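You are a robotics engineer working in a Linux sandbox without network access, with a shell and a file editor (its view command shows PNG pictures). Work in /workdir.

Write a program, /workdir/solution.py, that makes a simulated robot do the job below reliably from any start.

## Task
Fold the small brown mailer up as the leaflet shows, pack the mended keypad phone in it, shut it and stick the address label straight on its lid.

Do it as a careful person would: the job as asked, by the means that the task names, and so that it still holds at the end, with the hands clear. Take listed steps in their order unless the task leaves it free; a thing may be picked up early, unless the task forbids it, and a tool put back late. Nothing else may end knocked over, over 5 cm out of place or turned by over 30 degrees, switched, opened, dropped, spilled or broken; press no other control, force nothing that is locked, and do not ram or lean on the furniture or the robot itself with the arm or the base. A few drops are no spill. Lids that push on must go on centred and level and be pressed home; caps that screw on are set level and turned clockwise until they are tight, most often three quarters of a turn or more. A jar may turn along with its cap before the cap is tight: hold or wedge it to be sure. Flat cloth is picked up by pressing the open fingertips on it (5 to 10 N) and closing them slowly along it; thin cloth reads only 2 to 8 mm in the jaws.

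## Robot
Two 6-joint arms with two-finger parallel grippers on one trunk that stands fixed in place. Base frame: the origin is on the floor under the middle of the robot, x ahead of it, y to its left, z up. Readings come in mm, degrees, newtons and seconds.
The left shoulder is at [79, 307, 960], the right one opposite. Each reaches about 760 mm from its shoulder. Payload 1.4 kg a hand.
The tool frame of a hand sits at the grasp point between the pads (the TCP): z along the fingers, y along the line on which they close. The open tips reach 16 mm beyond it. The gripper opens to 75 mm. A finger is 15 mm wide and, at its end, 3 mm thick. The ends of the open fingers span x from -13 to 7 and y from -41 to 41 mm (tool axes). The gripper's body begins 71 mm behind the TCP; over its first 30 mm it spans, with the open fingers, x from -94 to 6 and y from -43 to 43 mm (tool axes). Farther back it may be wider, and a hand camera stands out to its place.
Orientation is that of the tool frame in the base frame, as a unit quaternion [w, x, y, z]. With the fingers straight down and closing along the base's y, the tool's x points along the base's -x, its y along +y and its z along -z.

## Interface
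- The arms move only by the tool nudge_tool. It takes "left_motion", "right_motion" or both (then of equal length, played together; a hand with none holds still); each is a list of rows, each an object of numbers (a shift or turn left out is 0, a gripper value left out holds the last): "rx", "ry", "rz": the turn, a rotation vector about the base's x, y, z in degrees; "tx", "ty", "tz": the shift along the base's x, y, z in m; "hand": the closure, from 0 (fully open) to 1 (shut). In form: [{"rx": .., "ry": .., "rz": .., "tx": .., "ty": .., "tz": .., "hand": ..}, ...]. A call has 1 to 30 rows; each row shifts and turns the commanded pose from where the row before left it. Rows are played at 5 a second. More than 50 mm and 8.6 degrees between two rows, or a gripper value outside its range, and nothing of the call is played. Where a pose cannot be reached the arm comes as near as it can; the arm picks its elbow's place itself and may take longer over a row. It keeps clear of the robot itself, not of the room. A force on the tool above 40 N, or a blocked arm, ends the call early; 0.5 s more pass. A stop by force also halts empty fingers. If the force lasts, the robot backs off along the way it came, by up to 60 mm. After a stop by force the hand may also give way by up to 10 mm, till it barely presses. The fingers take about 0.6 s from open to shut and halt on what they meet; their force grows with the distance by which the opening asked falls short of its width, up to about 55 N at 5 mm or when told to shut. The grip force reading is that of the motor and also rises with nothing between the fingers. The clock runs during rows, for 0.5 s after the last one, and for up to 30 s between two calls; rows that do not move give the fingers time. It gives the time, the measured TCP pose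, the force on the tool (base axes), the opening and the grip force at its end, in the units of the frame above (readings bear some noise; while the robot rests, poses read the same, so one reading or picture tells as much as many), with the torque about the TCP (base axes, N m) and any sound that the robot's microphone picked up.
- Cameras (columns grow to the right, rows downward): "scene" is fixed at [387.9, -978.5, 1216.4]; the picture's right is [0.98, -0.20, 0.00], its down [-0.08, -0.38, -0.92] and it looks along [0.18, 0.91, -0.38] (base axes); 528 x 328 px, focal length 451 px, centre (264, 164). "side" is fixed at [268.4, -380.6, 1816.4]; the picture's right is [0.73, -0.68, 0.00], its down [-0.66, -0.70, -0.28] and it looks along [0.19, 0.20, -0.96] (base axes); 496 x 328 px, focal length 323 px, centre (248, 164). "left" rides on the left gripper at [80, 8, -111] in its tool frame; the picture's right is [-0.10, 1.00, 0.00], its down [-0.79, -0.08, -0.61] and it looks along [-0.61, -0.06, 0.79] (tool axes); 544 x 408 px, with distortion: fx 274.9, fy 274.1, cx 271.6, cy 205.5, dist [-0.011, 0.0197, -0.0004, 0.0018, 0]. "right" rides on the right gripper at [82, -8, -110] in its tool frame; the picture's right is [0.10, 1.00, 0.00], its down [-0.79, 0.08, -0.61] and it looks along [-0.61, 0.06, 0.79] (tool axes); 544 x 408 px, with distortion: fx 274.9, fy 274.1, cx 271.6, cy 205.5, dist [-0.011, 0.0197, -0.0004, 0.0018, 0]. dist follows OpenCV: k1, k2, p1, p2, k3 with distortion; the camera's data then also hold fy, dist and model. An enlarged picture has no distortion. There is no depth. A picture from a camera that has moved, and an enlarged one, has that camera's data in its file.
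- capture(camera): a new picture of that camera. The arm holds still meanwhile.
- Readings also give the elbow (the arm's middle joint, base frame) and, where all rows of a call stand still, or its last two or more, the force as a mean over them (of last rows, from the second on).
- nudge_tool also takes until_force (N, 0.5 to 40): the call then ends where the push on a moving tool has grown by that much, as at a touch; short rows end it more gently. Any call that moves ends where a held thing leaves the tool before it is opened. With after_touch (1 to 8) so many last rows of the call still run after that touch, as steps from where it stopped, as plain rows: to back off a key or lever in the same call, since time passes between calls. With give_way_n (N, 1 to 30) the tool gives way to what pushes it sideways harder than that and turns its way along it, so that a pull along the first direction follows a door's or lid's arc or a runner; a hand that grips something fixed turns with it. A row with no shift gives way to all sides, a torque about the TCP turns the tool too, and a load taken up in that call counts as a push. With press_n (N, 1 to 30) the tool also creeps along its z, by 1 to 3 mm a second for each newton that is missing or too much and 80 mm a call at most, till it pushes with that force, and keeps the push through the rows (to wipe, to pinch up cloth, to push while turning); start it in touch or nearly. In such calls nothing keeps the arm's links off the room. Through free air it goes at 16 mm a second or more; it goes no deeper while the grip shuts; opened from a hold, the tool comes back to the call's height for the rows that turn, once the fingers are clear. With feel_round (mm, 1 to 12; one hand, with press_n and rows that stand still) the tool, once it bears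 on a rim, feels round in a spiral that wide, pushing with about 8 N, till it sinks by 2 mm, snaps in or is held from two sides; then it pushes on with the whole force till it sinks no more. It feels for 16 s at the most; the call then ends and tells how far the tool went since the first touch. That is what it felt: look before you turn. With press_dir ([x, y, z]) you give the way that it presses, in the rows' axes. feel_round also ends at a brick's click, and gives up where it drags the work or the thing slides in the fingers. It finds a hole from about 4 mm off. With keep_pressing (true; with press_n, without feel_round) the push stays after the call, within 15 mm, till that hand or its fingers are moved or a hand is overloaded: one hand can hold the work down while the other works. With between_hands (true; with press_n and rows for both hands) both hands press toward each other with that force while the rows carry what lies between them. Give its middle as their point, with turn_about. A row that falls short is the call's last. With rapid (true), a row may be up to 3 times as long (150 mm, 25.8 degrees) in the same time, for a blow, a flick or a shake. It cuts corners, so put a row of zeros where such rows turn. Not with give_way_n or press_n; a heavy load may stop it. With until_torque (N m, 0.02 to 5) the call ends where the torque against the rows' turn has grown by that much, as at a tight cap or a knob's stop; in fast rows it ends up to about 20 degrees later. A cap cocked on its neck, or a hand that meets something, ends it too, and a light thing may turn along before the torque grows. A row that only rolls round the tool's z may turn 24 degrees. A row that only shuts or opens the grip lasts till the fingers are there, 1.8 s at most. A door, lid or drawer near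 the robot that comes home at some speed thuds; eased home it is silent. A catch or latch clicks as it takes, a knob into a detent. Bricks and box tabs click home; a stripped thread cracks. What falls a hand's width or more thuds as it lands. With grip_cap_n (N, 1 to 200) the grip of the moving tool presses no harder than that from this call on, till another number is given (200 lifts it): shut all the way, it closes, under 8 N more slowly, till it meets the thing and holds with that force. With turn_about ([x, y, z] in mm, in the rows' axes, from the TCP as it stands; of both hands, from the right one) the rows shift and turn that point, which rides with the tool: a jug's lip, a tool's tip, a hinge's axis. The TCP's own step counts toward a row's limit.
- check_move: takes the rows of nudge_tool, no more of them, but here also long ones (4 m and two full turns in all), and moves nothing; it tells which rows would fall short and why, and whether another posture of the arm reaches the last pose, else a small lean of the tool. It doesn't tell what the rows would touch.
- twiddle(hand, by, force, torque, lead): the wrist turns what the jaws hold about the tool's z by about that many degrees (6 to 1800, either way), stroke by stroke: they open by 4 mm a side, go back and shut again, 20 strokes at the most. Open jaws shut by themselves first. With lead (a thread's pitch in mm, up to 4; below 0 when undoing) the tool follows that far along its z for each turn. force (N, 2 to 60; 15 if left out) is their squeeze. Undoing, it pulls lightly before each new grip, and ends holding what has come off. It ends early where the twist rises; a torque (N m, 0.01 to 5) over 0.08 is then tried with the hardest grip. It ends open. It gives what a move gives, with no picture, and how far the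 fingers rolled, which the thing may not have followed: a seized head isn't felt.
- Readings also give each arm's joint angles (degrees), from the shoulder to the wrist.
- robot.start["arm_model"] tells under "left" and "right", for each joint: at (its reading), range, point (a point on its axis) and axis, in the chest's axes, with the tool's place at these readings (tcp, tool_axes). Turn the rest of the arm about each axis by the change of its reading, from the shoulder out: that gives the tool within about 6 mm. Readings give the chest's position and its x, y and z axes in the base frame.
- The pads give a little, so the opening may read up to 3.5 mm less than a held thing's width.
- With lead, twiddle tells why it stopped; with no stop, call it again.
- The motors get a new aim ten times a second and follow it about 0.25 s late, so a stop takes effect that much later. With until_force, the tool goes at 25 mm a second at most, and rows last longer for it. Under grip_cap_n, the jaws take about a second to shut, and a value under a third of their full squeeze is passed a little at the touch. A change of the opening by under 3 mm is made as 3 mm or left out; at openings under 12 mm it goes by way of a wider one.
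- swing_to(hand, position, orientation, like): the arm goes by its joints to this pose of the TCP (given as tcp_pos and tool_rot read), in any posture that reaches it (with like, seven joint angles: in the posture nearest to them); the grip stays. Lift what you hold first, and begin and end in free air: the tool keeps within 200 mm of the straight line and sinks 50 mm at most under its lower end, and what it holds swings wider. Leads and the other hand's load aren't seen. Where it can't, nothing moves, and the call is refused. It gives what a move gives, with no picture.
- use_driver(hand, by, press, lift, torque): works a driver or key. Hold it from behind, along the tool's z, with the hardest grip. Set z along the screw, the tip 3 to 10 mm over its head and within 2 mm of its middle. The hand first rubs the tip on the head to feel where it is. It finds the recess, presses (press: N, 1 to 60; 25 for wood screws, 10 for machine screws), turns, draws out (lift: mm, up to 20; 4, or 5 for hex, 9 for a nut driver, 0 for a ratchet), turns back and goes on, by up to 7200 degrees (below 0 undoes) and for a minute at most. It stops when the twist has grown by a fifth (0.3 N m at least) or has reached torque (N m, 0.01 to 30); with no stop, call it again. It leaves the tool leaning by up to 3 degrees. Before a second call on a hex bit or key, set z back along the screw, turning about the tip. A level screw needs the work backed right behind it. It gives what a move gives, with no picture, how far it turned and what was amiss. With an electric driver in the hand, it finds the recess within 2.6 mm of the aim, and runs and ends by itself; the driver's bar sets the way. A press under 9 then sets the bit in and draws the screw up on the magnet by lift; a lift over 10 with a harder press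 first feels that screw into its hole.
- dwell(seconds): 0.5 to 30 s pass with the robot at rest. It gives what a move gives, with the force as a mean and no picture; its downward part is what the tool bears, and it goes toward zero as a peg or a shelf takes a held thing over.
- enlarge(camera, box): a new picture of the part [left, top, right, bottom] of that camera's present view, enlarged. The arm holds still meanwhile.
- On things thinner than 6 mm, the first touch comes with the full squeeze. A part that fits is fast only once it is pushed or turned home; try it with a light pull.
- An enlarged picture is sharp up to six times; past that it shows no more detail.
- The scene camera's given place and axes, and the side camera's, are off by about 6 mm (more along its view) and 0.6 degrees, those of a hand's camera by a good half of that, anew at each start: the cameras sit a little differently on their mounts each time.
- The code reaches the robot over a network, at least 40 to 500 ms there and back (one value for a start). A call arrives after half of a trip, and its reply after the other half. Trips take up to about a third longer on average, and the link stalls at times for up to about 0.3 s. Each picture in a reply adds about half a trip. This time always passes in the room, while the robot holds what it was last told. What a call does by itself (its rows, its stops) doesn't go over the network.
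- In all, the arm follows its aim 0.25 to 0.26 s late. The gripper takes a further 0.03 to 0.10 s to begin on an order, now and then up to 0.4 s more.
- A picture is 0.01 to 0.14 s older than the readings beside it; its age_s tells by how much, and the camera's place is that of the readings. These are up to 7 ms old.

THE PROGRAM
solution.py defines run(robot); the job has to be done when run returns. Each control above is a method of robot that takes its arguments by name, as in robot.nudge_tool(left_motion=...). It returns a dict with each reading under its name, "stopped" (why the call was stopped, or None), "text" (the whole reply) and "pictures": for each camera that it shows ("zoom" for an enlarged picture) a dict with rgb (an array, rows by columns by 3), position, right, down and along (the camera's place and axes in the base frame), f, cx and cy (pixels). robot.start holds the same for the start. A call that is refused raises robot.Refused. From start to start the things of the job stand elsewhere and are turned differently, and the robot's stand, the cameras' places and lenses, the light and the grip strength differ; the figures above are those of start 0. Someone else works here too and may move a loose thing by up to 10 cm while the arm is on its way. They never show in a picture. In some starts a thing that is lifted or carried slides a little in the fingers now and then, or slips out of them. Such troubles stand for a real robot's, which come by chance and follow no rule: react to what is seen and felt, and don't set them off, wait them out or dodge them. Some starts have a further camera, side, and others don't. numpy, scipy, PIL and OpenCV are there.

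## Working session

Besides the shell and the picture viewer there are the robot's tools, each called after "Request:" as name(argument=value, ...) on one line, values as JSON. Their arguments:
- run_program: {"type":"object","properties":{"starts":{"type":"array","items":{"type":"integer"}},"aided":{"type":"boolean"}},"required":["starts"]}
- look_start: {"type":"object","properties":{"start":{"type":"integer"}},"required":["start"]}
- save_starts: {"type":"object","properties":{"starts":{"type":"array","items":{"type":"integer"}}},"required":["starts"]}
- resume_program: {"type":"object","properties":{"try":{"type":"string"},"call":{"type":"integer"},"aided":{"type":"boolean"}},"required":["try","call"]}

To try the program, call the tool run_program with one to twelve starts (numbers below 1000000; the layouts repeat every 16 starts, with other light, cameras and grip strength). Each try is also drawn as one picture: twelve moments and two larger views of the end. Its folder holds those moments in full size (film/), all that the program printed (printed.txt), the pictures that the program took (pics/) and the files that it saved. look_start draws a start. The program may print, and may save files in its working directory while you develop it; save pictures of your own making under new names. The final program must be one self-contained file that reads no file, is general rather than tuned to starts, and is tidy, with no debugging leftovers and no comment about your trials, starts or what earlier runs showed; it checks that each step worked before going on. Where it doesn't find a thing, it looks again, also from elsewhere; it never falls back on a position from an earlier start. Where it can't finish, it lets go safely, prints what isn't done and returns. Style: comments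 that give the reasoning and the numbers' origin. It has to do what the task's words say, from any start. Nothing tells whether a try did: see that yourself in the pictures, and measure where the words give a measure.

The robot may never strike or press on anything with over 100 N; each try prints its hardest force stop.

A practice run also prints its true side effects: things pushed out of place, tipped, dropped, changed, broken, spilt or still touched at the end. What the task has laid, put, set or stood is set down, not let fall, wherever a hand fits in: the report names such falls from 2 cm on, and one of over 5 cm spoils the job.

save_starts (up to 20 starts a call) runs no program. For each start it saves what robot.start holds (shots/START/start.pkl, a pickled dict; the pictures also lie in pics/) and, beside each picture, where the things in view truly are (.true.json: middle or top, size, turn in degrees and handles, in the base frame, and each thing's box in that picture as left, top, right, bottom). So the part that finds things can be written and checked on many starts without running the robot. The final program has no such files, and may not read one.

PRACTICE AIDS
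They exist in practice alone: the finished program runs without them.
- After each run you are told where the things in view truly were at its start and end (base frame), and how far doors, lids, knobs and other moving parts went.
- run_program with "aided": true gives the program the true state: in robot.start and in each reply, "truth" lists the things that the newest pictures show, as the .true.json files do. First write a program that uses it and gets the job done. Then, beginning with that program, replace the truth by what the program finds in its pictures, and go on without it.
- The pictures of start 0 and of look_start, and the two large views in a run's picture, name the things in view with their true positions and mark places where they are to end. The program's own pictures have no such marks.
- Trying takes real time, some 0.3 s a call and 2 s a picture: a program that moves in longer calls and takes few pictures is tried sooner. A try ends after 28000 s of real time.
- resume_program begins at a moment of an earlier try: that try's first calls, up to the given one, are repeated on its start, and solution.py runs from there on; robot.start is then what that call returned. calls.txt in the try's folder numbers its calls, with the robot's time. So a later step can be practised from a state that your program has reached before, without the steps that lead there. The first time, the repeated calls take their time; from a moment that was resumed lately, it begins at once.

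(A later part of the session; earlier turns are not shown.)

```bash
cd /workdir; cat src/40_room.py src/45_moves.py src/50_views.py
```

```text
# ---------------------------------------------------------------------------------------------------- clearance
AHEAD = rot(EZ, -90)  # the mailer's axes when its front faces the robot
UPRIGHT = axes(-EZ, -EY)  # fingers down, closing along X, the camera toward the mailer's front


def hand_turn(side, angles):
    """The tool's rotation in the mailer's axes, for arrays of (lean, back, spin).

    From UPRIGHT, spin swings the camera to the hand's own side, lean tips the wrist to that side, and back tips
    it toward the mailer's front.
    """
    lean, back, spin = np.moveaxis(np.asarray(angles, float), -1, 0)
    return turned("XYZ", back, side * lean, side * spin) @ UPRIGHT


def hand_tilt(side, tilt, azimuth, spin=0):
    """The rotation that tips the wrist toward an azimuth (0: the front, 90: its own side), both fingertips level."""
    return turned("ZXZ", side * azimuth, tilt, side * spin) @ UPRIGHT


def posture(arm, T):
    """Closed-form inverse kinematics for whole arrays of poses, with the link lengths of the arm model.

    Gives the degrees that are left to the nearest joint limit, and points along wrist, forearm and upper arm.
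    """
    upper, fore, wrist_link, s = 264.0, 252.2, 74.0, -arm.side
    shoulder, R = np.array([60, 300 * s, 960.0]), T[..., :3, :3]
    wrist = R @ (-44, 0, -166.3) + T[..., :3, 3] - shoulder
    x, z, outward = R[..., 0], R[..., 2], unit(wrist * (1, 1, 0))
    pitch = np.arctan2((z * outward).sum(-1), z[..., 2]) % (2 * np.pi)
    along = outward * np.sin(pitch)[..., None] + EZ * np.cos(pitch)[..., None]
    across = outward * np.cos(pitch)[..., None] - EZ * np.sin(pitch)[..., None]
    knuckle = wrist - wrist_link * along
    r, h = (knuckle * outward).sum(-1) - 20, knuckle[..., 2]
    bend = np.arccos(np.clip((r * r + h * h - upper ** 2 - fore ** 2) / (2 * upper * fore), -1, 1))
    lift = np.arctan2(r, h) - np.arctan2(fore * np.sin(bend), upper + fore * np.cos(bend))
    q = np.stack([-s * np.arctan2(wrist[..., 1], wrist[..., 0]), lift, bend + 13.76 * RAD,
                  pitch - lift - bend - 13.76 * RAD, np.arccos(np.clip(-s * (z * np.cross(EZ, outward)).sum(-1), -1, 1)),
                  np.arctan2((x * np.cross(-s * z, across)).sum(-1), (x * across).sum(-1))], -1)
    margin = np.minimum(q - arm.chain.limits[:, 0], arm.chain.limits[:, 1] - q).min(-1) / RAD
    margin = np.minimum(margin, (upper + fore - np.hypot(r, h)) / 2)
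    elbow = outward * (20 + upper * np.sin(lift))[..., None] + EZ * upper * np.cos(lift)[..., None]
    points = [wrist - across * 45, wrist - across * 70] + [knuckle + (elbow - knuckle) * t for t in np.linspace(0, 1, 6)]
    return margin, np.stack(points + [elbow * t for t in (0.75, 0.5, 0.25, 0)], -2) + shoulder


def hand_spheres():
    """The shut hand as spheres: centre, radius, the finger it moves with (-1, 0, 1), and the gap it should keep."""
    spheres = []
    for finger in (-1, 1):
        for z in (13, 5, -5, -17, -30, -44, -60):  # a finger thickens toward its root, and its -x side slopes out
            r = 1.5 + (16 - z) * 0.1
            back = -5 if z > 10 else -13 - max(0, 4 - z) * 1.05
            spheres += [(x, finger * r, z, r + 1, finger, 3 * (z < -10))
                        for x in np.linspace(6 - r, back + r, int(max(2, (6 - back) / max(2 * r, 8) + 1)))]
    spheres += [(x, y, -85, 15, 0, 6) for x in (-80, -56, -32, -8) for y in (-30, -10, 10, 30)]  # rail
    spheres += [(-44, 0, z, 31, 0, 10) for z in (-110, -135, -160, -185)]  # motor
    spheres += [(x, 0, -113, 7, 0, 12) for x in (0, 20, 40, 60)] + [(88, 0, -120, 22, 0, 8)]  # camera on its stalk
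    return np.array(spheres)


HAND = hand_spheres()
RADIUS = np.r_[HAND[:, 3], 33, 33, 42, [40] * 9]  # the hand's spheres, then those of the arm
KEEP = np.r_[HAND[:, 5], [12] * 12]  # 0 marks the fingertips
FINGER = np.r_[HAND[:, 4] != 0, [False] * 12]


def body(arm, T, opening):
    """The centres of the arm's spheres at the poses T, and the margin to its joint limits."""
    margin, links = posture(arm, T)
    local = HAND[:, :3] + np.asarray(opening, float)[..., None, None] / 2 * HAND[:, 4:5] * EY
    return np.concatenate([local @ np.swapaxes(T[..., :3, :3], -1, -2) + T[..., None, :3, 3], links], -2), margin


def shunned(radius):
    """How far a sphere has to stay from the other arm: the robot refuses to come closer, above all at its wrists."""
    return radius + np.where(radius > 32, 15, 8)


def swept(arm, T, opening):
    """The space that an arm takes up over the poses T: a search tree for each size of sphere."""
    centres = body(arm, np.asarray(T), opening)[0].reshape(-1, len(RADIUS), 3)
    sizes = (0, 5, 10, 15, 22, 33, 42)
    return [(cKDTree(centres[:, (RADIUS > low) & (RADIUS <= high)].reshape(-1, 3)), shunned(high))
            for low, high in zip(sizes, sizes[1:])]


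def block_gap(points, block):
    T, half = block
    return np.linalg.norm(np.maximum(np.abs(apply(inv(T), points)) - half, 0), axis=-1)


class Room:
    """What is known of the things on the bench, and the search for hand poses that keep clear of them."""

    def __init__(self):
        self.M = None  # the mailer's pose
        self.angles = dict.fromkeys(CREASES, 0.0)
        self.cramp = 0.0  # the mm of room that the plans made so far lack
        self.blocks = {"trunk": (pose(None, (0, 0, 426)), np.array([162, 900, 426]))}  # pose and half sizes

    def state(self, **changes):
        return {**self.angles, **changes}

    def all_but(self, *names):
        return {name: block for name, block in self.blocks.items() if name not in names}

    def spot(self, name, x, y, off, changes):
        """The point `off` mm off the outer face of a panel, at (x, y) of the flat blank, in the mailer's frame."""
        return apply(frames(self.state(**changes))[name], (x, y, -CARD - off))

    def card_gaps(self, points, angles):
        """The distances from points to each panel that does not lie on the bench."""
        for name, F in frames(angles).items():
            if F[2, 2] < 0.999 or abs(F[2, 3]) > CARD:
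                p = apply(inv(self.M @ F), points)
                yield name, np.hypot(np.maximum(PANELS[name].outline.distance(p), 0),
                                     np.maximum(np.abs(p[..., 2] + CARD / 2) - CARD / 2, 0))

    def gaps(self, arm, T, opening, states=None, touch=(), other=()):
        """Spare room of each candidate path T[n], by what limits it. states: the creases at each pose of the paths.

        The fingers may meet the panels in `touch`; `other` is the space swept by the other arm.
        """
        centres, margin = body(arm, T, opening)
        need = RADIUS + KEEP
        gaps = {"reach": (margin - 6).min(-1) * 1.5, "bench": (centres[..., 2] - TABLE - need)[..., KEEP > 0].min((1, 2))}
        if arm.cargo is not None:
            points = arm.cargo @ np.swapaxes(T[..., :3, :3], -1, -2) + T[..., None, :3, 3]
            gaps["cargo"] = np.min([gap for _, gap in self.card_gaps(points, self.angles)]
                                   + [block_gap(points, block) for block in self.blocks.values()], 0).min((1, 2)) - 10
        camera = centres[..., len(HAND) - 1:len(HAND), :]  # the one part of the hand that can meet its own upper arm
        gaps["own arm"] = np.linalg.norm(camera - centres[..., -5:, :], axis=-1).min((1, 2)) - 100
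        for name, block in self.blocks.items():
            gaps[name] = (block_gap(centres, block) - need - 10).min((1, 2))
        states = [] if self.M is None else states or [self.angles]
        for k, angles in enumerate(states):
            points = centres[:, k:k + 1] if len(states) == centres.shape[1] else centres
            for name, gap in self.card_gaps(points, angles):
                gap = gap - need
                gap = np.where(KEEP == 0, 99, gap + 12 * FINGER) if name in touch else gap + 8 * (KEEP == 0)
                gaps[name] = np.minimum(gaps.get(name, 99), gap.min((1, 2)))
        for tree, radius in other:
            gap = (tree.query(centres, distance_upper_bound=130)[0] - radius - shunned(RADIUS)).min((1, 2))
            gaps["other arm"] = np.minimum(gaps.get("other arm", 99), gap)
        return gaps

    def spare(self, *arguments, **options):
        return np.min(list(self.gaps(*arguments, **options).values()), 0)

    def best(self, arm, make, like, span, opening, states=None, touch=(), other=(), pull=6):
        """Searches like +- span for the numbers whose path make(x), in the mailer's frame, has the most room.

        10 mm to spare are enough; beyond that, numbers near `like` win. Gives the path and the numbers.
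        """
        like, span, rng = np.array(like, float), np.array(span, float), np.random.default_rng(0)
        tries = np.vstack([0 * like, rng.uniform(-1, 1, (160, len(like))) * (span > 0)])
        for generation in range(5):
            if generation == 0 and self.spare(arm, self.M @ make(like[None]), opening, states, touch, other)[0] >= 10:
                kept = tries[:1]
                break
            spare = self.spare(arm, self.M @ make(like + tries * span), opening, states, touch, other)
            kept = tries[np.argsort(pull * np.sqrt((tries ** 2).mean(1)) - np.minimum(spare, 10))[:10]]
            noise = rng.normal(0, 0.25 * 0.7 ** generation, (80, len(like)))
            tries = np.vstack([kept, np.clip(np.repeat(kept, 8, 0) + noise, -1, 1) * (span > 0)])
        x = like + kept[0] * span
        path = make(x[None])
        gaps = {name: gap[0] for name, gap in self.gaps(arm, self.M @ path, opening, states, touch, other).items()}
        dev_plan(self, arm, x, gaps)  #DEV
        self.cramp += max(0, -min(gaps.values()))
        if min(gaps.values()) < -15 or gaps["reach"] < -6:
            raise Failed(f"no room for the {arm.name} hand ({min(gaps, key=gaps.get)})")
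        return path[0], x


# ---------------------------------------------------------------------------------------------------- moving
class Mover(Room):
    """Moves of the hands that all steps share."""

    def __init__(self, robot):
        super().__init__()
        self.rig = Rig(robot)
        self.arms = self.rig.arms

    def tip(self, arm, point=TIP):
        """Where a point of the tool is, in the mailer's frame."""
        return apply(inv(self.M) @ arm.pose(), point)

    def together(self, moves, **options):
        """moves: arm -> (poses, opening, force). Opening and force are one value or a list; None keeps the opening."""
        full = {}
        for arm, (path, opening, force) in moves.items():
            loads = [f if len(f) == 9 else load(f) for f in np.atleast_2d(np.zeros(3) if force is None else force)]
            full[arm] = (path, np.atleast_1d(arm.opening if opening is None else opening), loads)
        self.rig.play(full, **options)

    def go(self, arm, path, opening=None, force=None, **options):
        self.together({arm: (path, opening, force)}, **options)

    def stay(self, arm, rows, opening=None, force=None, **options):
        self.go(arm, [arm.goal] * rows, opening, force, **options)

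    def via(self, arm, keys, step=8, turn=5, opening=None, force=None, **options):
        """Straight from one key pose to the next."""
        path, openings = [arm.goal], [arm.opening]
        for T, width in zip(keys, np.broadcast_to(arm.opening if opening is None else opening, len(keys))):
            part = line(path[-1], T, step, turn)
            path += part
            openings += list(np.linspace(openings[-1], width, len(part) + 1)[1:])
        self.go(arm, path[1:], openings[1:], force, **options)

    def route(self, arm, goal, opening, other):
        """The shortest of some detours (higher, farther out, nearer) that is clear: poses, openings and spare room."""
        def numbers(T):
            back, lean, spin = Rotation.from_matrix(AHEAD.T @ T[:3, :3] @ UPRIGHT.T).as_euler("XYZ", degrees=True)
            return np.r_[apply(T, TIP), lean * arm.side, back, wrap(spin * arm.side - 30) + 30]  # as the wrist turns

        def poses(x):
            return place(AHEAD @ hand_turn(arm.side, x[..., 3:]), x[..., :3])

        start, end, routes = numbers(arm.goal), numbers(goal), []
        for height in (0, 815, 850, 900, 960):
            a, b = (np.r_[x[:2], max(x[2], height), x[3:]] for x in (start, end))
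            routes += [(start, a, a + (b - a) * np.repeat([0.5, turn], 3) - (near, arm.side * out, 0, 0, 0, 0), b, end)
                       for turn in (0.5, 0, 1) for out in (0, 80, 160) for near in (0, 80, 150)]
        routes = np.array(routes)
        widths = np.array([arm.opening, arm.opening, (arm.opening + opening) / 2, opening, opening])
        t = np.linspace(0, 1, 7)[1:, None]
        samples = poses((routes[:, :-1, None] * (1 - t) + routes[:, 1:, None] * t).reshape(len(routes), -1, 6))
        sampled_widths = np.interp(np.arange(1, 25) / 6, range(5), widths)
        spare = self.spare(arm, samples[:1], sampled_widths, other=other)
        if spare[0] < 8:
            spare = self.spare(arm, samples, sampled_widths, other=other)
        lengths = np.linalg.norm(np.diff(routes[:len(spare)], axis=1), axis=-1).sum(1)
        k = np.argmax(np.minimum(spare, 8) - lengths / 100)
        path, openings = [], []
        for i, (a, b) in enumerate(zip(routes[k], routes[k][1:])):
            n = int(np.ceil(max(np.linalg.norm((b - a)[:3]) / 40, np.abs(b - a)[3:].sum() / 9)))
            path += list(poses(np.linspace(a, b, n + 1)[1:])) if n else []
            openings += list(np.linspace(widths[i], widths[i + 1], n + 1)[1:])
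        dev_route(self, arm, samples[k:k + 1], sampled_widths, other, spare[k])  #DEV
        return path or [goal], openings[:-1] + [opening], spare[k]

    def standing(self, arm):
        return swept(arm, [arm.goal], arm.opening)

    def travel(self, arm, goal, opening=None, **options):
        path, openings, spare = self.route(arm, goal, arm.opening if opening is None else opening,
                                           self.standing(self.arms[-arm.side]))
        if spare < -25:
            raise Failed(f"no way for the {arm.name} hand")
        self.go(arm, path, openings, **{"free": True, **options})

    def travel_both(self, goals, opening, **options):
        """goals: side -> pose. The hands go at the same time if they stay apart, else one after the other."""
        routes = {self.arms[side]: self.route(self.arms[side], T, opening, ()) for side, T in goals.items()}
        n = max(len(path) for path, _, _ in routes.values())
        a, b = (body(arm, np.array(padded(path, n)), padded(widths, n))[0] for arm, (path, widths, _) in routes.items())
        apart = (np.linalg.norm(a[:, :, None] - b[:, None], axis=-1) - shunned(RADIUS) - shunned(RADIUS)[:, None]).min()
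        if apart > 0 and min(spare for _, _, spare in routes.values()) > -25:
            self.together({arm: (path, widths, None) for arm, (path, widths, _) in routes.items()}, free=True, **options)
            return
        blocked = {s: self.route(self.arms[s], T, opening, self.standing(self.arms[-s]))[2] for s, T in goals.items()}
        for side in sorted(goals, key=blocked.get, reverse=True):
            self.travel(self.arms[side], goals[side], opening, **options)


# ---------------------------------------------------------------------------------------------------- pictures
def warmth(rgb):
    """The log of red over blue, which shade does not change: 0 on the bench, 0.46 on card, far below 0 on the phone."""
    return np.log((rgb[..., 0] + 6) / (rgb[..., 2] + 6))


def white_point(rgb):
    """A camera's colour cast. The grey bench is the coolest of the large bright things in a picture."""
    smooth = cv2.GaussianBlur(np.float32(rgb), (0, 0), 2)
    bright = smooth[smooth.mean(2) >= min(90, np.percentile(smooth.mean(2), 80))]
    grey = bright[np.abs(warmth(bright) - np.percentile(warmth(bright), 12)) < 0.02].mean(0)
    return grey / grey.mean()


class View:
    """A picture and the true pose of its camera."""

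    def __init__(self, picture, T, white=None):
        self.T, self.white = T, white_point(picture["rgb"]) if white is None else white
        self.rgb = np.float32(picture["rgb"] / self.white)
        self.focal = np.array([picture["f"], picture.get("fy", picture["f"])])
        self.centre = np.array([picture["cx"], picture["cy"]])
        self.distortion = picture.get("dist", np.zeros(5))
        self.size = np.array(self.rgb.shape[1::-1])
        smooth = cv2.GaussianBlur(self.rgb, (0, 0), 0.7)
        self.warmth, self.light = warmth(smooth), smooth.mean(2)
        black = np.uint8((smooth.max(2) < 62) & (np.abs(self.warmth) < 0.2))  # the robot's parts, which hide things
        self.hidden = np.float32(cv2.dilate(cv2.morphologyEx(black, cv2.MORPH_OPEN, np.ones((5, 5))), np.ones((7, 7))))
        # +1 where the picture shows card, -1 where it shows something else, 0 where the robot or the phone hides it.
        self.card = np.clip((self.warmth - 0.26) / 0.12, -1, 1) * (1 - self.hidden) * (self.warmth > -0.2)
        self.marks = np.dstack([np.clip(self.warmth, 0, 0.5), np.log(self.light + 10)])

    def project(self, points, T=None):
        """Pixels of points, with OpenCV's lens model. Points behind the camera land outside the picture."""
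        p = apply(inv(self.T if T is None else T), points)
        xy = np.where(p[..., 2:] > 20, p[..., :2] / np.maximum(p[..., 2:], 20), 5.0)
        k1, k2, p1, p2, k3 = self.distortion
        r2 = np.minimum((xy ** 2).sum(-1, keepdims=True), 3)
        tangential = np.array([p2, p1])
        xy = xy * (1 + r2 * (k1 + r2 * (k2 + r2 * k3)) + 2 * (xy @ tangential)[..., None]) + r2 * tangential
        return xy * self.focal + self.centre

    def inside(self, pixels, border=3):
        return ((pixels > border) & (pixels < self.size - border)).all(-1)

    @staticmethod
    def sample(image, pixels):
        """Values of an image between its pixels, whose middles lie at half numbers."""
        flat = np.float32(pixels.reshape(-1, 2) - 0.5)
        grid = np.resize(flat, (len(flat) // 1000 + 1, 1000, 2))  # remap takes no very long rows
        values = cv2.remap(np.float32(image), grid, None, cv2.INTER_LINEAR, borderMode=cv2.BORDER_REPLICATE)
        return values.reshape(-1, *image.shape[2:])[:len(flat)].reshape(pixels.shape[:-1] + image.shape[2:])

    def seen_from_above(self, image, grid):
        pixels = self.project(grid)
        return self.sample(image, pixels) * self.inside(pixels)

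    def edges(self, image, points, along, reach, T=None, past_dark=False):
        """Looks for the strongest fall of an image across an outline, within `reach` pixels to either side.

        Gives the pixels found, the outward normals there, and the height of the fall (0 where it cannot be seen).
        """
        pixels = self.project(points, T)
        normal = unit(self.project(points + along, T) - pixels)[:, ::-1] * (-1, 1)
        steps = np.arange(-reach - 1, reach + 1.01, 0.25)
        probes = pixels[:, None] + steps[:, None] * normal[:, None]
        profile, hidden = self.sample(image, probes), self.hidden * (not past_dark)
        fall, steps = (profile[:, :-8] - profile[:, 8:]) * (self.sample(hidden, probes)[:, 4:-4] < 0.5), steps[4:-4]
        height = fall.max(1, keepdims=True)
        weight = np.maximum(fall - 0.6 * height, 0) * (np.abs(steps - steps[fall.argmax(1), None]) < 2.5)
        found = pixels + normal * ((weight @ steps) / (weight.sum(1) + 1e-9))[:, None]
        return found, normal, height[:, 0] * self.inside(pixels, 4) * (self.sample(hidden, found) < 0.1)


def ground_grid(centre, half, z, pitch):
    """Points on a level, indexed [y, x] like an image."""
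    xs, ys = (centre[k] + np.arange(-half[k], half[k] + 1, pitch) for k in (0, 1))
    return lifted(np.stack(np.meshgrid(xs, ys), -1), z)


def match_shape(evidence, grid, outline, yaws, rim):
    """Where an outline best covers positive evidence and has negative evidence in a rim round it.

    Gives the pose and the score, which is 1 if all of shape and rim agree.
    """
    pitch = grid[0, 1, 0] - grid[0, 0, 0]
    middle = (outline.min(0) + outline.max(0)) / 2
    r = int((np.linalg.norm(outline - middle, axis=1).max() + rim) / pitch) + 1
    evidence, best = np.float32(np.pad(evidence, r)), (-np.inf, None)
    for yaw in yaws:
        R, shape = rot(EZ, yaw)[:2, :2], np.zeros((2 * r + 1, 2 * r + 1), np.uint8)
        cv2.fillPoly(shape, [np.int32(((outline - middle) @ R.T / pitch + r) * 16)], 1, shift=4)
        ring = (cv2.distanceTransform(1 - shape, cv2.DIST_L2, 3) <= rim / pitch) & (shape == 0)
        scores = cv2.matchTemplate(evidence, np.float32(shape / shape.sum() - ring / ring.sum()) / 2, cv2.TM_CCORR)
        _, score, _, (i, j) = cv2.minMaxLoc(scores)
        if score > best[0]:
            best = (score, level(*(grid[j, i, :2] - R @ middle), yaw, grid[0, 0, 2]))
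    return best[1], best[0]


def find_blank(views):
    """The flat blank's rough pose anywhere on the bench, and how well it matches."""
    grid = ground_grid((450, 0), (400, 520), TABLE + CARD, 5)
    evidence = np.clip(sum(view.seen_from_above(view.card, grid) for view in views) / 2, -1, 1)
    return match_shape(evidence, grid, BLANK, range(-180, 180, 4), 25)


BLANK_EDGE = edge_samples(BLANK, 4)


def camera_from_blank(view, M):
    """The camera's pose in the frame of the flat blank, and the information matrix of that fit; None if it fails.

    The pose read from the motors is some degrees off, so the blank is first matched as a whole.
    """
    grid = ground_grid(apply(M, (0, 70, 0)), (320, 320), TABLE + CARD, 4)
    yaw = xy_yaw(M)[2]
    rough, _ = match_shape(view.seen_from_above(view.card, grid), grid, BLANK, yaw + np.arange(-12, 13, 3), 25)
    T, (points, along) = inv(rough) @ view.T, BLANK_EDGE
    image = cv2.GaussianBlur(view.rgb[..., 0] - view.rgb[..., 2], (0, 0), 0.6)
    for reach in (24, 16, 10, 6, 4, 3, 3):
        found, normal, height = view.edges(image, points, along, reach, T)
        use = height > 12
        if use.sum() < 60:
            return None

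        def misfit(x):
            pixels = view.project(points[use], T @ pose(from_rotvec(x[3:] / 200), x[:3]))
            return ((pixels - found[use]) * normal[use]).sum(1)

        fit = least_squares(misfit, np.zeros(6), loss="cauchy", f_scale=max(0.4, reach / 8))
        T = T @ pose(from_rotvec(fit.x[3:] / 200), fit.x[:3])
    dev_log("  blank fit", use.sum(), round(float(np.median(np.abs(fit.fun))), 2), verbose=True)  #DEV
    return (T, fit.jac.T @ fit.jac) if np.median(np.abs(fit.fun)) < 0.3 and use.sum() > 100 else None


def calibrate_arms(arms, M, sightings):
    """Fits both arms' 18 numbers and the blank's pose to sightings (arm, joint angles, camera pose, information).

    Gives the blank's pose, and each sighting's remaining misfit in mm.
    """
    spread = np.r_[30, 30, 10, np.tile([2] * 6 + [3] * 3 + [0.3] * 3 + [10, 10, 5, 1, 1, 1], 2)]  # of the priors
    prior = np.r_[0, 0, 0, np.tile(np.eye(18)[16] * SHOULDER_TILT, 2)]
    first, x, start = {-1: 3, 1: 21}, prior.copy(), xy_yaw(M)
    for _ in range(5):
        M, rows, values, misfits = level(*(start + x[:3])), [np.diag(1 / spread)], [(prior - x) / spread], []
        for side, arm in arms.items():
            arm.calibrate(x[first[side]:first[side] + 18])
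        for arm, q, seen, information in sightings:
            T, J = arm.chain.jacobian(q + arm.zero)
            camera = arm.base @ T @ arm.mount

            def at_camera(twists, origin):
                moved = twists[:3] + np.cross(twists[3:].T, camera[:3, 3] - origin).T
                return np.vstack([camera[:3, :3].T @ moved, camera[:3, :3].T @ twists[3:] * 200])

            free, by_joints = np.diag([1, 1, 1, RAD, RAD, RAD]), at_camera(J, (arm.base @ T)[:3, 3]) * RAD
            slope = np.zeros((6, 39))
            slope[:, :3] = -at_camera(free[:, [0, 1, 5]], M[:3, 3])
            slope[:, first[arm.side]:first[arm.side] + 18] = np.hstack(
                [by_joints, np.diag([1, 1, 1] + [200 * RAD] * 3), at_camera(free, arm.chain.points[0])])
            error = diff(inv(camera) @ M @ seen, np.eye(4)) * (1, 1, 1, 200, 200, 200)
            # Edges are good to 0.6 pixels, and the joints to 0.05 degrees.
            noise = np.linalg.inv(information) * 0.6 ** 2 + by_joints @ by_joints.T * 0.05 ** 2 + np.eye(6) * 0.01
            whiten = np.linalg.inv(np.linalg.cholesky(noise))
            whiten /= np.sqrt(1 + (whiten @ error) @ (whiten @ error) / 400)  # a stray sighting counts little
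            rows.append(whiten @ slope)
            values.append(whiten @ error)
            misfits.append(np.linalg.norm(apply(M @ seen @ inv(arm.mount), TIP) - apply(arm.base @ T, TIP)))
        x += np.linalg.lstsq(np.vstack(rows), np.concatenate(values), rcond=None)[0]
    dev_log("  cal", x[3:21], x[21:], verbose=True)  #DEV
    return M, np.array(misfits)
```

```bash
cd /workdir; cat src/55_things.py src/85_finishing.py src/86_label.py
```

```text
# ---------------------------------------------------------------------------------------------------- other things
# Sizes as measured in calibrated pictures; the leaflet is an A3 board that leans back on a stand.
PHONE = np.array([112, 48, 17.0])
FEEDER = np.array([120, 118, 75.0])
LABEL = np.array([60, 90.0])
LABEL_OUT = 38  # the label's middle lies this far in front of the feeder's
LEAFLET = np.array([420, 297.0])
LEAFLET_SLOPE = 60


def mosaic(views, image, grid):
    """The median of what the views show at the points of a grid; only what truly lies there is sharp in it."""
    layers = []
    for view in views:
        pixels = view.project(grid)
        layers.append(np.where(view.inside(pixels) & (view.sample(view.hidden, pixels) < 0.1),
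                               view.sample(image(view), pixels), np.nan))
    layers, count = np.sort(layers, 0), np.isfinite(layers).sum(0)
    return np.take_along_axis(layers, np.maximum(count - 1, 0)[None] // 2, 0)[0]


def find_bench(views, M):
    """The bench's near edge (x) and left edge (y), and the pose of the leaflet's foot (None if it is not seen).

    The bench is square to the robot. It is the coolest grey in sight; floor, walls and paper are all warmer.
    """
    grid = ground_grid((550, 50), (400, 550), TABLE, 4)
    warm = cv2.medianBlur(np.float32(np.nan_to_num(mosaic(views, lambda view: view.warmth, grid), nan=-1)), 3)
    known = (warm > -0.1) & (BLANK_SHAPE.distance(apply(inv(M), grid)) > 6)
    bench = np.clip((0.03 - warm) / 0.02, -1, 1) * known
    xs, ys = grid[0, :, 0], grid[:, 0, 1]
    # The corner that has the most bench beyond it and to its right.
    covered = np.cumsum(np.cumsum(bench[:, xs < 620][:, ::-1], 1)[:, ::-1], 0)
    j, i = np.unravel_index(covered.argmax(), covered.shape)
    near, left = xs[i], ys[j]
    paper = -bench * ((grid[..., 0] > near + 250) & (grid[..., 1] < left))
    foot, score = match_shape(paper, grid, rectangle(LEAFLET[0], 40) + (0, 20), range(-120, -59, 2), 24)
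    return near, left, foot if score > 0.3 else None


def blue_patches(view):
    """The outlines of blue things. The phone is blue all round its dark face, so their hulls show all of it."""
    blue = np.uint8((view.warmth < -0.35) & (view.rgb[..., 2] > 30))
    contours = cv2.findContours(cv2.morphologyEx(blue, cv2.MORPH_CLOSE, np.ones((9, 9))), cv2.RETR_EXTERNAL,
                                cv2.CHAIN_APPROX_SIMPLE)[0]
    return [hull for hull in map(cv2.convexHull, contours) if cv2.contourArea(hull) > 80]


def find_phone(views, floor=TABLE):
    """The pose of the middle of the phone's underside, or None. Fits a box with round corners to its silhouettes."""
    grid, patches, evidence = ground_grid((470, 0), (330, 520), floor + PHONE[2], 4), [], 0
    for view in views:
        patches.append(blue_patches(view))
        filled = cv2.drawContours(np.zeros_like(view.light), patches[-1], -1, 1.0, cv2.FILLED)
        evidence = evidence + view.seen_from_above(filled - (1 - filled) * (1 - view.hidden), grid)
    rough, score = match_shape(np.clip(evidence, -1, 1), grid, rectangle(*PHONE[:2]), range(-90, 90, 6), 16)
    if score < 0.4:
        return None
    corners = np.vstack([rectangle(*(PHONE[:2] - cut)) for cut in ((0, 12), (3.5, 3.5), (12, 0))])
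    corners = np.vstack([lifted(corners, 2), lifted(corners, PHONE[2] - 1)])
    directions, extents = np.array([(cos(a), sin(a)) for a in range(0, 360, 15)]), []
    for view, hulls in zip(views, patches):
        middle = view.project(rough[:3, 3]).tolist()
        for hull in (h[:, 0] + 0.5 for h in hulls if cv2.pointPolygonTest(h, middle, False) > 0):
            farthest = hull[(hull @ directions.T).argmax(0)]
            free = view.inside(farthest) & (view.sample(view.hidden, farthest + 4 * directions) < 0.1)
            extents.append((view, directions[free], (farthest * directions).sum(1)[free]))
    if sum(len(extent) for _, _, extent in extents) < 12:
        return None

    def misfit(x):  # x[3] lets the blur of the pictures widen all silhouettes alike
        points = apply(level(*x[:3], floor), corners)
        return np.concatenate([(view.project(points) @ ways.T).max(0) + x[3] - extent for view, ways, extent in extents])

    return level(*least_squares(misfit, [*xy_yaw(rough), 0], loss="cauchy", f_scale=0.7).x[:3], floor)


def unprinted(view, pixels):
    """The brightness with the label's print closed over."""
    return cv2.morphologyEx(view.light, cv2.MORPH_CLOSE, np.ones((pixels, pixels)))


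def whiteness(view):
    """+1 on the label, about 0 on the bench, and -1 on the dark feeder."""
    bench = np.median(view.light[(np.abs(view.warmth) < 0.03) & (view.light > 90)])
    return np.interp(unprinted(view, 9) / min(bench, 195), (0.45, 1, 1.2), (-1, 0, 1)) * (view.warmth < 0.08)


def fit_label(views, make, x, spread, reaches=(10, 6, 4, 3)):
    """Moves the label's outline make(x) onto its edges in the pictures; `spread` is how well x is known already.

    Gives x and the share of the outline that was found where the fit has it.
    """
    (points, along), start = edge_samples(rectangle(*LABEL), 3), np.r_[x, 0.0]
    images = [unprinted(view, 7) for view in views]
    x = start  # its last number lets the blur of the pictures widen the outline
    for reach in reaches:
        L, edges = make(x[:-1]), []
        for view, image in zip(views, images):
            found, normal, height = view.edges(image, apply(L, points), along @ L[:3, :3].T, reach, past_dark=True)
            edges.append((view, points[height > 12], found[height > 12], normal[height > 12]))

        def misfit(x):
            return np.concatenate([((view.project(apply(make(x[:-1]), p)) - found) * normal).sum(1) + x[-1]
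                                   for view, p, found, normal in edges] + [(x - start) / np.r_[spread, 0.3] * 0.5])

        fit = least_squares(misfit, x, loss="cauchy", f_scale=reach / 6)
        x = fit.x
    return x[:-1], (np.abs(fit.fun[:-len(x)]) < 1.5).sum() / len(points) / len(views)


def find_label(views, doubt=0.01):
    """The pose of the label on its feeder, or None. Its free end (-Y) points roughly at the robot.

    doubt: the mm by which its height may differ from the feeder's; only a close-up can tell that.
    """
    top = TABLE + FEEDER[2]
    grid, corners = ground_grid((470, 0), (330, 560), top, 3), lifted(rectangle(*LABEL))
    evidence = sum(view.seen_from_above(whiteness(view), grid) for view in views)
    rough, score = match_shape(np.clip(evidence / min(2, len(views)), -1, 1), grid, rectangle(*LABEL), range(-150, -29, 4), 12)
    views = [view for view in views if view.inside(view.project(apply(rough, corners))).all()
             and view.sample(whiteness(view), view.project(apply(rough, 0.8 * corners))).min() > 0]
    if score < 0.4 or not views:
        return None
    x, share = fit_label(views, lambda x: level(*x), [*xy_yaw(rough), top], [20, 20, 10, doubt])
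    dev_log("  label", x, round(score, 2), round(share, 2), len(views), verbose=True)  #DEV
    return level(*x) if share > 0.35 else None


# ---------------------------------------------------------------------------------------------------- packing and shutting
LID_TOP = 46.0  # height of the shut lid in the mailer's frame


class Packer(Folder):
    """The steps from the open box on."""

    def carry_phone(self, target, most_roll=0, high=30):
        """Takes the phone by its long sides and sets it down; rolled a little, the hand keeps off the upright lid."""
        arm = self.arms[-1 if self.phone[1, 3] > -60 else 1]
        blocks, self.blocks = self.blocks, self.all_but("phone")

        def ends(x):  # x: the hand's lean along the phone, the roll at the end, and which way round it takes the phone
            grip = place(hand_turn(arm.side, vector(x[..., 0], 0, 90)), (0, 0, 3))
            roll = place(turned("XZ", x[..., 1], 0), vector(0, 0, PHONE[1] / 2 * sin(np.abs(x[..., 1]))), np.zeros(3))
            way_round = place(turned("XZ", 0, 180 * (x[..., 2] > 0)), (0, 0, 0), np.zeros(3))
            return self.phone @ way_round @ grip, target @ roll @ grip

        def make(x):
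            return inv(self.M) @ np.stack([shift(T, EZ * up) for T in ends(x) for up in (70, 35, 0)], 1)

        try:
            take, put = ends(self.best(arm, make, [5, most_roll / 2, 0], [33, most_roll / 2, 1], [OPEN] * 3 + [60] * 3)[1])
        finally:
            self.blocks = blocks
        yield
        self.travel(arm, shift(take, 70 * EZ), OPEN, cap=200, rest=2)
        seen = find_phone([self.picture(arm)])
        x, y, yaw = (np.inf, 0, 0) if seen is None else xy_yaw(inv(self.phone) @ seen)
        dev_log("  phone close-up", np.array([x, y, yaw]), verbose=True)  #DEV
        if np.hypot(x, y) > 15 or abs(sin(yaw)) > sin(12):
            raise Failed("the phone is not where it was")
        take = self.phone @ level(x, y, wrap(2 * yaw) / 2, 0) @ inv(self.phone) @ take
        del self.blocks["phone"]
        self.via(arm, [shift(take, 30 * EZ), take], step=12, free=True)
        self.stay(arm, 6, 0, cap=20)
        self.check_phone(arm)
        self.via(arm, [shift(take, high * EZ)], step=20)
        self.check_phone(arm)
        arm.cargo = apply(inv(put) @ target, edge_samples(rectangle(*PHONE[:2]), 20)[0])
        try:
            self.travel(arm, shift(put, high * EZ), free=False)
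        finally:
            arm.cargo = None
        self.check_phone(arm)
        self.via(arm, [shift(put, 8 * EZ)], step=14)
        self.via(arm, [put], step=3)
        dev_peek(self, "set down")  #DEV
        self.stay(arm, 3, 62)
        self.via(arm, [shift(put, 70 * EZ)], step=20, rest=2)
        seen = find_phone([self.picture(arm)], target[2, 3])
        dev_log("  phone lies", None if seen is None else xy_yaw(inv(target) @ seen))  #DEV
        if seen is None:
            raise Failed("the phone is not where it was put")
        self.note_phone(seen)

    @staticmethod
    def check_phone(arm):
        if abs(arm.width - PHONE[1]) > 7:
            raise Failed("the phone is not in the hand")

    def pack(self):
        return self.carry_phone(self.M @ pose(None, (0, -2, 0)), 12, 70)

    def twist(self, name, side, last, rest, grip, like, span, also=lambda u: {}):
        """Clamps a flap of the lid and turns the wrist about its crease, so that the lid itself bears no load.

        grip(x) is the point to clamp; x[0] slants the fingers in the flap's plane.
        """
        arm, bent = self.arms[side], self.angles[name]

        def key(u, x):
            creases = {name: u, **also(u)}
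            turn = turned("ZX", -side * x[..., 0], 0) @ axes(-EY, side * EX)
            T = frames(self.state(**creases))[name] @ place(turn, vector(*grip(x), -CARD / 2))
            return Touch(T, T[..., :3, 2], creases)

        plan = Plan(self, arm, key, [(bent, 55), (bent, 0)], np.linspace(bent, last, 7), [(rest, 0), (rest, 55)], like, span,
                    [name], wide=38)
        hold = (self.plan_rail if self.latched(-side) else self.plan_floor)(self.arms[-side], plan.space)
        yield
        self.approach(plan)
        self.hold(hold)
        self.enter(plan)
        self.stay(arm, 7, 0)
        dev_log("  clamp", arm.width, verbose=True)  #DEV
        self.through(arm, [plan.at(u) for u in np.linspace(bent, last, int(abs(last - bent) / 7) + 2)[1:]], step=8, turn=8)
        dev_peek(self, "twisted")  #DEV
        self.rig.dwell(5 if name == "tuck" else 15)
        self.through(arm, [plan.at(u) for u in np.linspace(last, rest, int(abs(last - rest) / 8) + 2)[1:]], step=8, turn=8, rest=0)
        self.stay(arm, 2, plan.wide, rest=0)
        self.leave(plan)
        self.unhold(hold.arm)
        self.angles[name] = rest

    def fold_wing(self, side, last=146, rest=86):
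        return self.twist(LETTER[side] + "wing", side, last, rest, lambda x: (side * x[..., 2], x[..., 1]), [42, 172, 106], [8, 4, 2])

    def flatten_wing(self, side):
        """A wing that has got bent forward too early stands in the way of the side wall's top."""
        return self.fold_wing(side, -10 - 0.7 * self.angles[LETTER[side] + "wing"], 0)

    def fold_tuck(self):
        """The wrist cannot turn far enough by itself, so the lid is leaned back for the last part."""
        lid = self.angles["lid"]
        return self.twist("tuck", -1, 100, 55, lambda x: (-x[..., 1], 222), [30, 0], [15, 25],
                          lambda u: {"lid": np.interp(u, (65, 100), (lid, -24))})

    def shut_lid(self):
        """Takes lid and tuck flap between the fingers like a V, swings that down into the box and presses it home."""
        arm, lid, tuck = self.arms[-1], min(self.angles["lid"], 20), self.angles["tuck"]
        # Lid and tuck, the front finger's stand-off, the gap behind the lid, the distance from the crease, more tilt.
        table = [(lid, tuck, 22, 14, 33, 16), (lid, tuck, 7, 14, 33, 10), (max(lid, 4), max(70, tuck), 1, 14, 31, 4),
                 (max(lid, 7), max(92, tuck + 8), 1, 12, 30, 0), (max(lid, 12), 107, 0, 7, 30, 0), (20, 119, 0, 0, 30, 0)]

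        def key(u, x):
            """Up to stage 5 the V forms; from there on u - 5 is the angle by which it has swung down."""
            a, b, off, gap, r, more = between(table, u)
            creases, turn = {"lid": a, "tuck": b}, hand_turn(-1, vector(x[..., 0], x[..., 1] + more, 90))
            p, behind = self.spot("tuck", 8, 207 + r, off, creases), self.spot("lid", 8, 207, gap, creases)
            normal = frames(self.state(**creases))["lid"][:3, 2]
            opening = (behind - p) @ normal / (turn[..., 1] @ normal)
            point, swing = TIP - EY * opening[..., None] / 2, max(u - 5, 0)
            T = about((0, 54, 46.5), EX, swing) @ place(turn, p, point)
            return Touch(T, -EZ, {"lid": a + swing, "tuck": b}, opening - 3 * (swing > 0), point)

        plan = Plan(self, arm, key, [(0,), (1,)], (2, 3, 4, 5, 20, 40, 62), [], [10, -8], [15, 12], ["tuck", "lid", "front"])
        yield
        self.approach(plan, cap=40)
        self.enter(plan, step=10)
        self.exact(arm, plan.at(1).point)
        force = self.guide(plan, (1, 2, 3, 4, 5), -2 * EZ, 14, 3.5, EY)
        self.work(arm, [plan.at(5).pose] * 2, plan.at(5.01).opening, force, rest=0)
        self.work(arm, [plan.at(u).pose for u in np.linspace(5, 17, 4)[1:]], None, -3.2 * EZ)
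        dev_peek(self, "swung")  #DEV
        # The hand turns no faster than the lid comes down: an overfolded tuck would not press on the front wall.
        self.follow(plan, 17, 62, 9, 0, 2.6, most=10, tolerance=5)
        self.press_home(arm, plan.at(62).pose, 57)
        self.angles.update(lid=90, tuck=90)

    def shut(self):
        return self.angles["lid"] + self.angles["back"] > 174

    def press_home(self, arm, T, tilt):
        """The finger on the lid stays and presses, while the other one opens out of the way over the front wall."""
        on_lid, upright = apply(T, TIP + EY * arm.width / 2), rot(EX, -tilt) @ T[:3, :3]
        depth = on_lid[2] - LID_TOP - 2
        # The hand's tilt, the opening, how far the finger has sunk, and its force.
        table = [(tilt, arm.width, 0, 3), (30, arm.width + 2, 0, 3), (15, arm.width + 9, 0, 3), (6, 44, 2, 3),
                 (6, 56, 10, 4), (6, 56, depth, 7), (6, 56, depth, 15)]
        for u in range(1, len(table)):
            tilts, openings, sunk, forces = np.transpose([between(table, v) for v in (u - 0.67, u - 0.33, u)])
            points = TIP + EY * openings[:, None] / 2
            self.work(arm, place(turned("XZ", tilts, 0) @ upright, on_lid - EZ * sunk[:, None], points), openings,
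                      -EZ * forces[:, None], points)
            dev_peek(self, "home %d" % u)  #DEV
        self.rig.dwell(15)
        self.stay(arm, 3, None, [-8 * EZ, -3 * EZ, 0 * EZ], rest=0)
        self.via(arm, [shift(arm.goal, 70 * EZ)], rest=0)


# ---------------------------------------------------------------------------------------------------- the label
LABEL_PLACE = pose(None, (18, 1, LID_TOP))  # on the lid, as the leaflet draws it
LABEL_GRIP = np.array([0, 11 - LABEL[1] / 2, 0])  # the fingertips reach 11 mm in; the label overhangs by 25
DROOP = 6  # degrees that the label hangs lower than the fingers point


def label_grip(x, back=0, up=0):
    """The tool's pose at a level label, for x: its pitch, its yaw, and the side that the camera is on."""
    yaw = turned("ZX", x[..., 1], 0)
    return place(yaw @ hand_turn(1, vector(0, x[..., 0], np.where(x[..., 2] < 0, -90, 90))), LABEL_GRIP - yaw @ EY * back + EZ * up)


class Labeller(Packer):
    def stick_label(self):
        """One grip has to do for peeling the label off its feeder and for laying it on the lid."""
        arm = self.arms[1 if self.label[1, 3] < 60 else -1]
        helper, blocks = self.arms[-arm.side], self.blocks

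        def make(x):
            return np.stack([inv(self.M) @ self.label @ label_grip(x, *key) for key in ((45, 50), (8, 3), (-10, 90))]
                            + [LABEL_PLACE @ label_grip(x, *key) for key in ((-15, 85), (0, 10), (45, 45))], 1)

        self.blocks = self.all_but("label")
        try:
            path, x = self.best(arm, make, [57, 0, 0], [14, 50, 1], 20, touch=["lid"], pull=12)
        finally:
            self.blocks = blocks
        press = self.best(helper, lambda x: LABEL_PLACE @ place(hand_turn(helper.side, x[:, 2:]), lifted(x[:, :2]))[:, None],
                          [0, 20, 25, -5, 60], [18, 14, 30, 30, 70], 0, touch=["lid"], other=swept(arm, self.M @ path[4:], 20))[0][0]
        yield
        self.peel(arm, x)
        self.lay(arm, x, Hold(helper, press, 0, 6))
        self.dab(helper)

    def peel(self, arm, x):
        self.travel(arm, self.label @ label_grip(x, 45, 50), 26, cap=20, rest=2)
        seen = find_label([self.picture(arm)], 3)
        dev_log("  close-up", None if seen is None else diff(seen, self.label) * (1, 1, 1, 57, 57, 57))  #DEV
        if seen is None or np.linalg.norm(seen[:3, 3] - self.label[:3, 3]) > 20:
            raise Failed("the label is not where it was")
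        self.via(arm, [seen @ label_grip(x, *key) for key in ((36, 18), (16, 6), (0, 0))], step=7, free=True)
        self.exact(arm)
        self.stay(arm, 8, 0)
        dev_label(self, "gripped")  #DEV
        self.via(arm, [seen @ label_grip(x, *key) for key in ((0, 25), (-5, 45), (-10, 70), (-10, 100))], step=4)
        del self.blocks["label"]
        dev_label(self, "peeled")  #DEV

    def lay(self, arm, x, press):
        """Sets the label's far end on the lid, lowers the rest, and lets go while the other hand presses on it."""
        ahead, slope = rot(EZ, x[1]) @ EY, 90 - x[0] + DROOP
        far = LABEL_GRIP + ahead * ((lifted(rectangle(*LABEL)) - LABEL_GRIP) @ ahead).max()

        def sloping(angle, up=0):  # the label, tipped about its far end
            return shift(self.M @ LABEL_PLACE @ about(far, np.cross(EZ, ahead), angle), EZ * up)

        held = inv(label_grip(x)) @ about(LABEL_GRIP, np.cross(EZ, ahead), slope)
        self.travel(arm, sloping(slope, 35) @ inv(held))
        held = self.label_in_hand(arm, held)
        T = sloping(slope, 2) @ inv(held)
        grip = apply(inv(held), TIP)
        self.via(arm, [shift(T, 5 * EZ)], free=True)
        self.exact(arm)
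        dev_label(self, "over")  #DEV
        path = [place(T[:3, :3], apply(sloping(angle, 2), grip)) for angle in np.linspace(slope, 6, 4)]
        self.via(arm, path, step=4)
        dev_label(self, "laid")  #DEV
        self.hold(press)
        back = self.M[:3, :3] @ -ahead
        self.stay(arm, 3, 14)
        self.via(arm, [shift(path[-1], 30 * back)], step=3, rest=0)
        dev_label(self, "let go")  #DEV
        self.via(arm, [shift(path[-1], 45 * back + 45 * EZ)], step=12, rest=0)
        self.unhold(press.arm)
        self.travel(arm, self.parking(arm.side), 0, rest=0)

    def label_in_hand(self, arm, held):
        """The label's pose in the tool's frame, as the other hand sees it."""
        helper, L = self.arms[-arm.side], arm.pose() @ held

        def make(x):
            return L @ pose(from_rotvec(x[3:] * RAD), x[:3])

        for like in ([15, 95, 230], [30, 70, 260]):
            self.travel(helper, self.viewpoint(helper, L[:3, 3], like, self.standing(arm)), 0, rest=2)
            x, share = fit_label([self.picture(helper)], make, np.zeros(6), [5, 5, 3, 4, 2, 6], (16, 10, 6, 4, 3))
            dev_log("  in hand", x, round(share, 2))  #DEV
            if share > 0.5:
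                return inv(arm.pose()) @ make(x)
        raise Failed("the label is not in the hand")

    def dab(self, arm):
        """Presses the label on all over, from the end that stuck first. Wiping would drag the light parcel along."""
        def make(x):
            return LABEL_PLACE @ place(hand_turn(arm.side, vector(0, x[:, :1], 0)), [(0, 36, 0), (0, -37, 0)])

        ends = self.best(arm, make, [10], [20], 46, touch=["lid"])[0]
        self.travel(arm, self.M @ shift(ends[0], 40 * EZ), 16, cap=20, rest=0)
        self.via(arm, [self.M @ shift(ends[0], 12 * EZ)], step=14, free=True)
        spots = np.linspace(*ends, 5)
        for opening, row in ((16, spots), (46, spots[::-1])):
            self.work(arm, [shift(T, up * EZ) for T in row for up in (12, 5, 1, 0, 0, 0, 12)], opening,
                      [-force * EZ for T in row for force in (0, 0, 3, 7, 7, 7, 0)], rest=0)
        dev_label(self, "dabbed")  #DEV
        self.unhold(arm)
```

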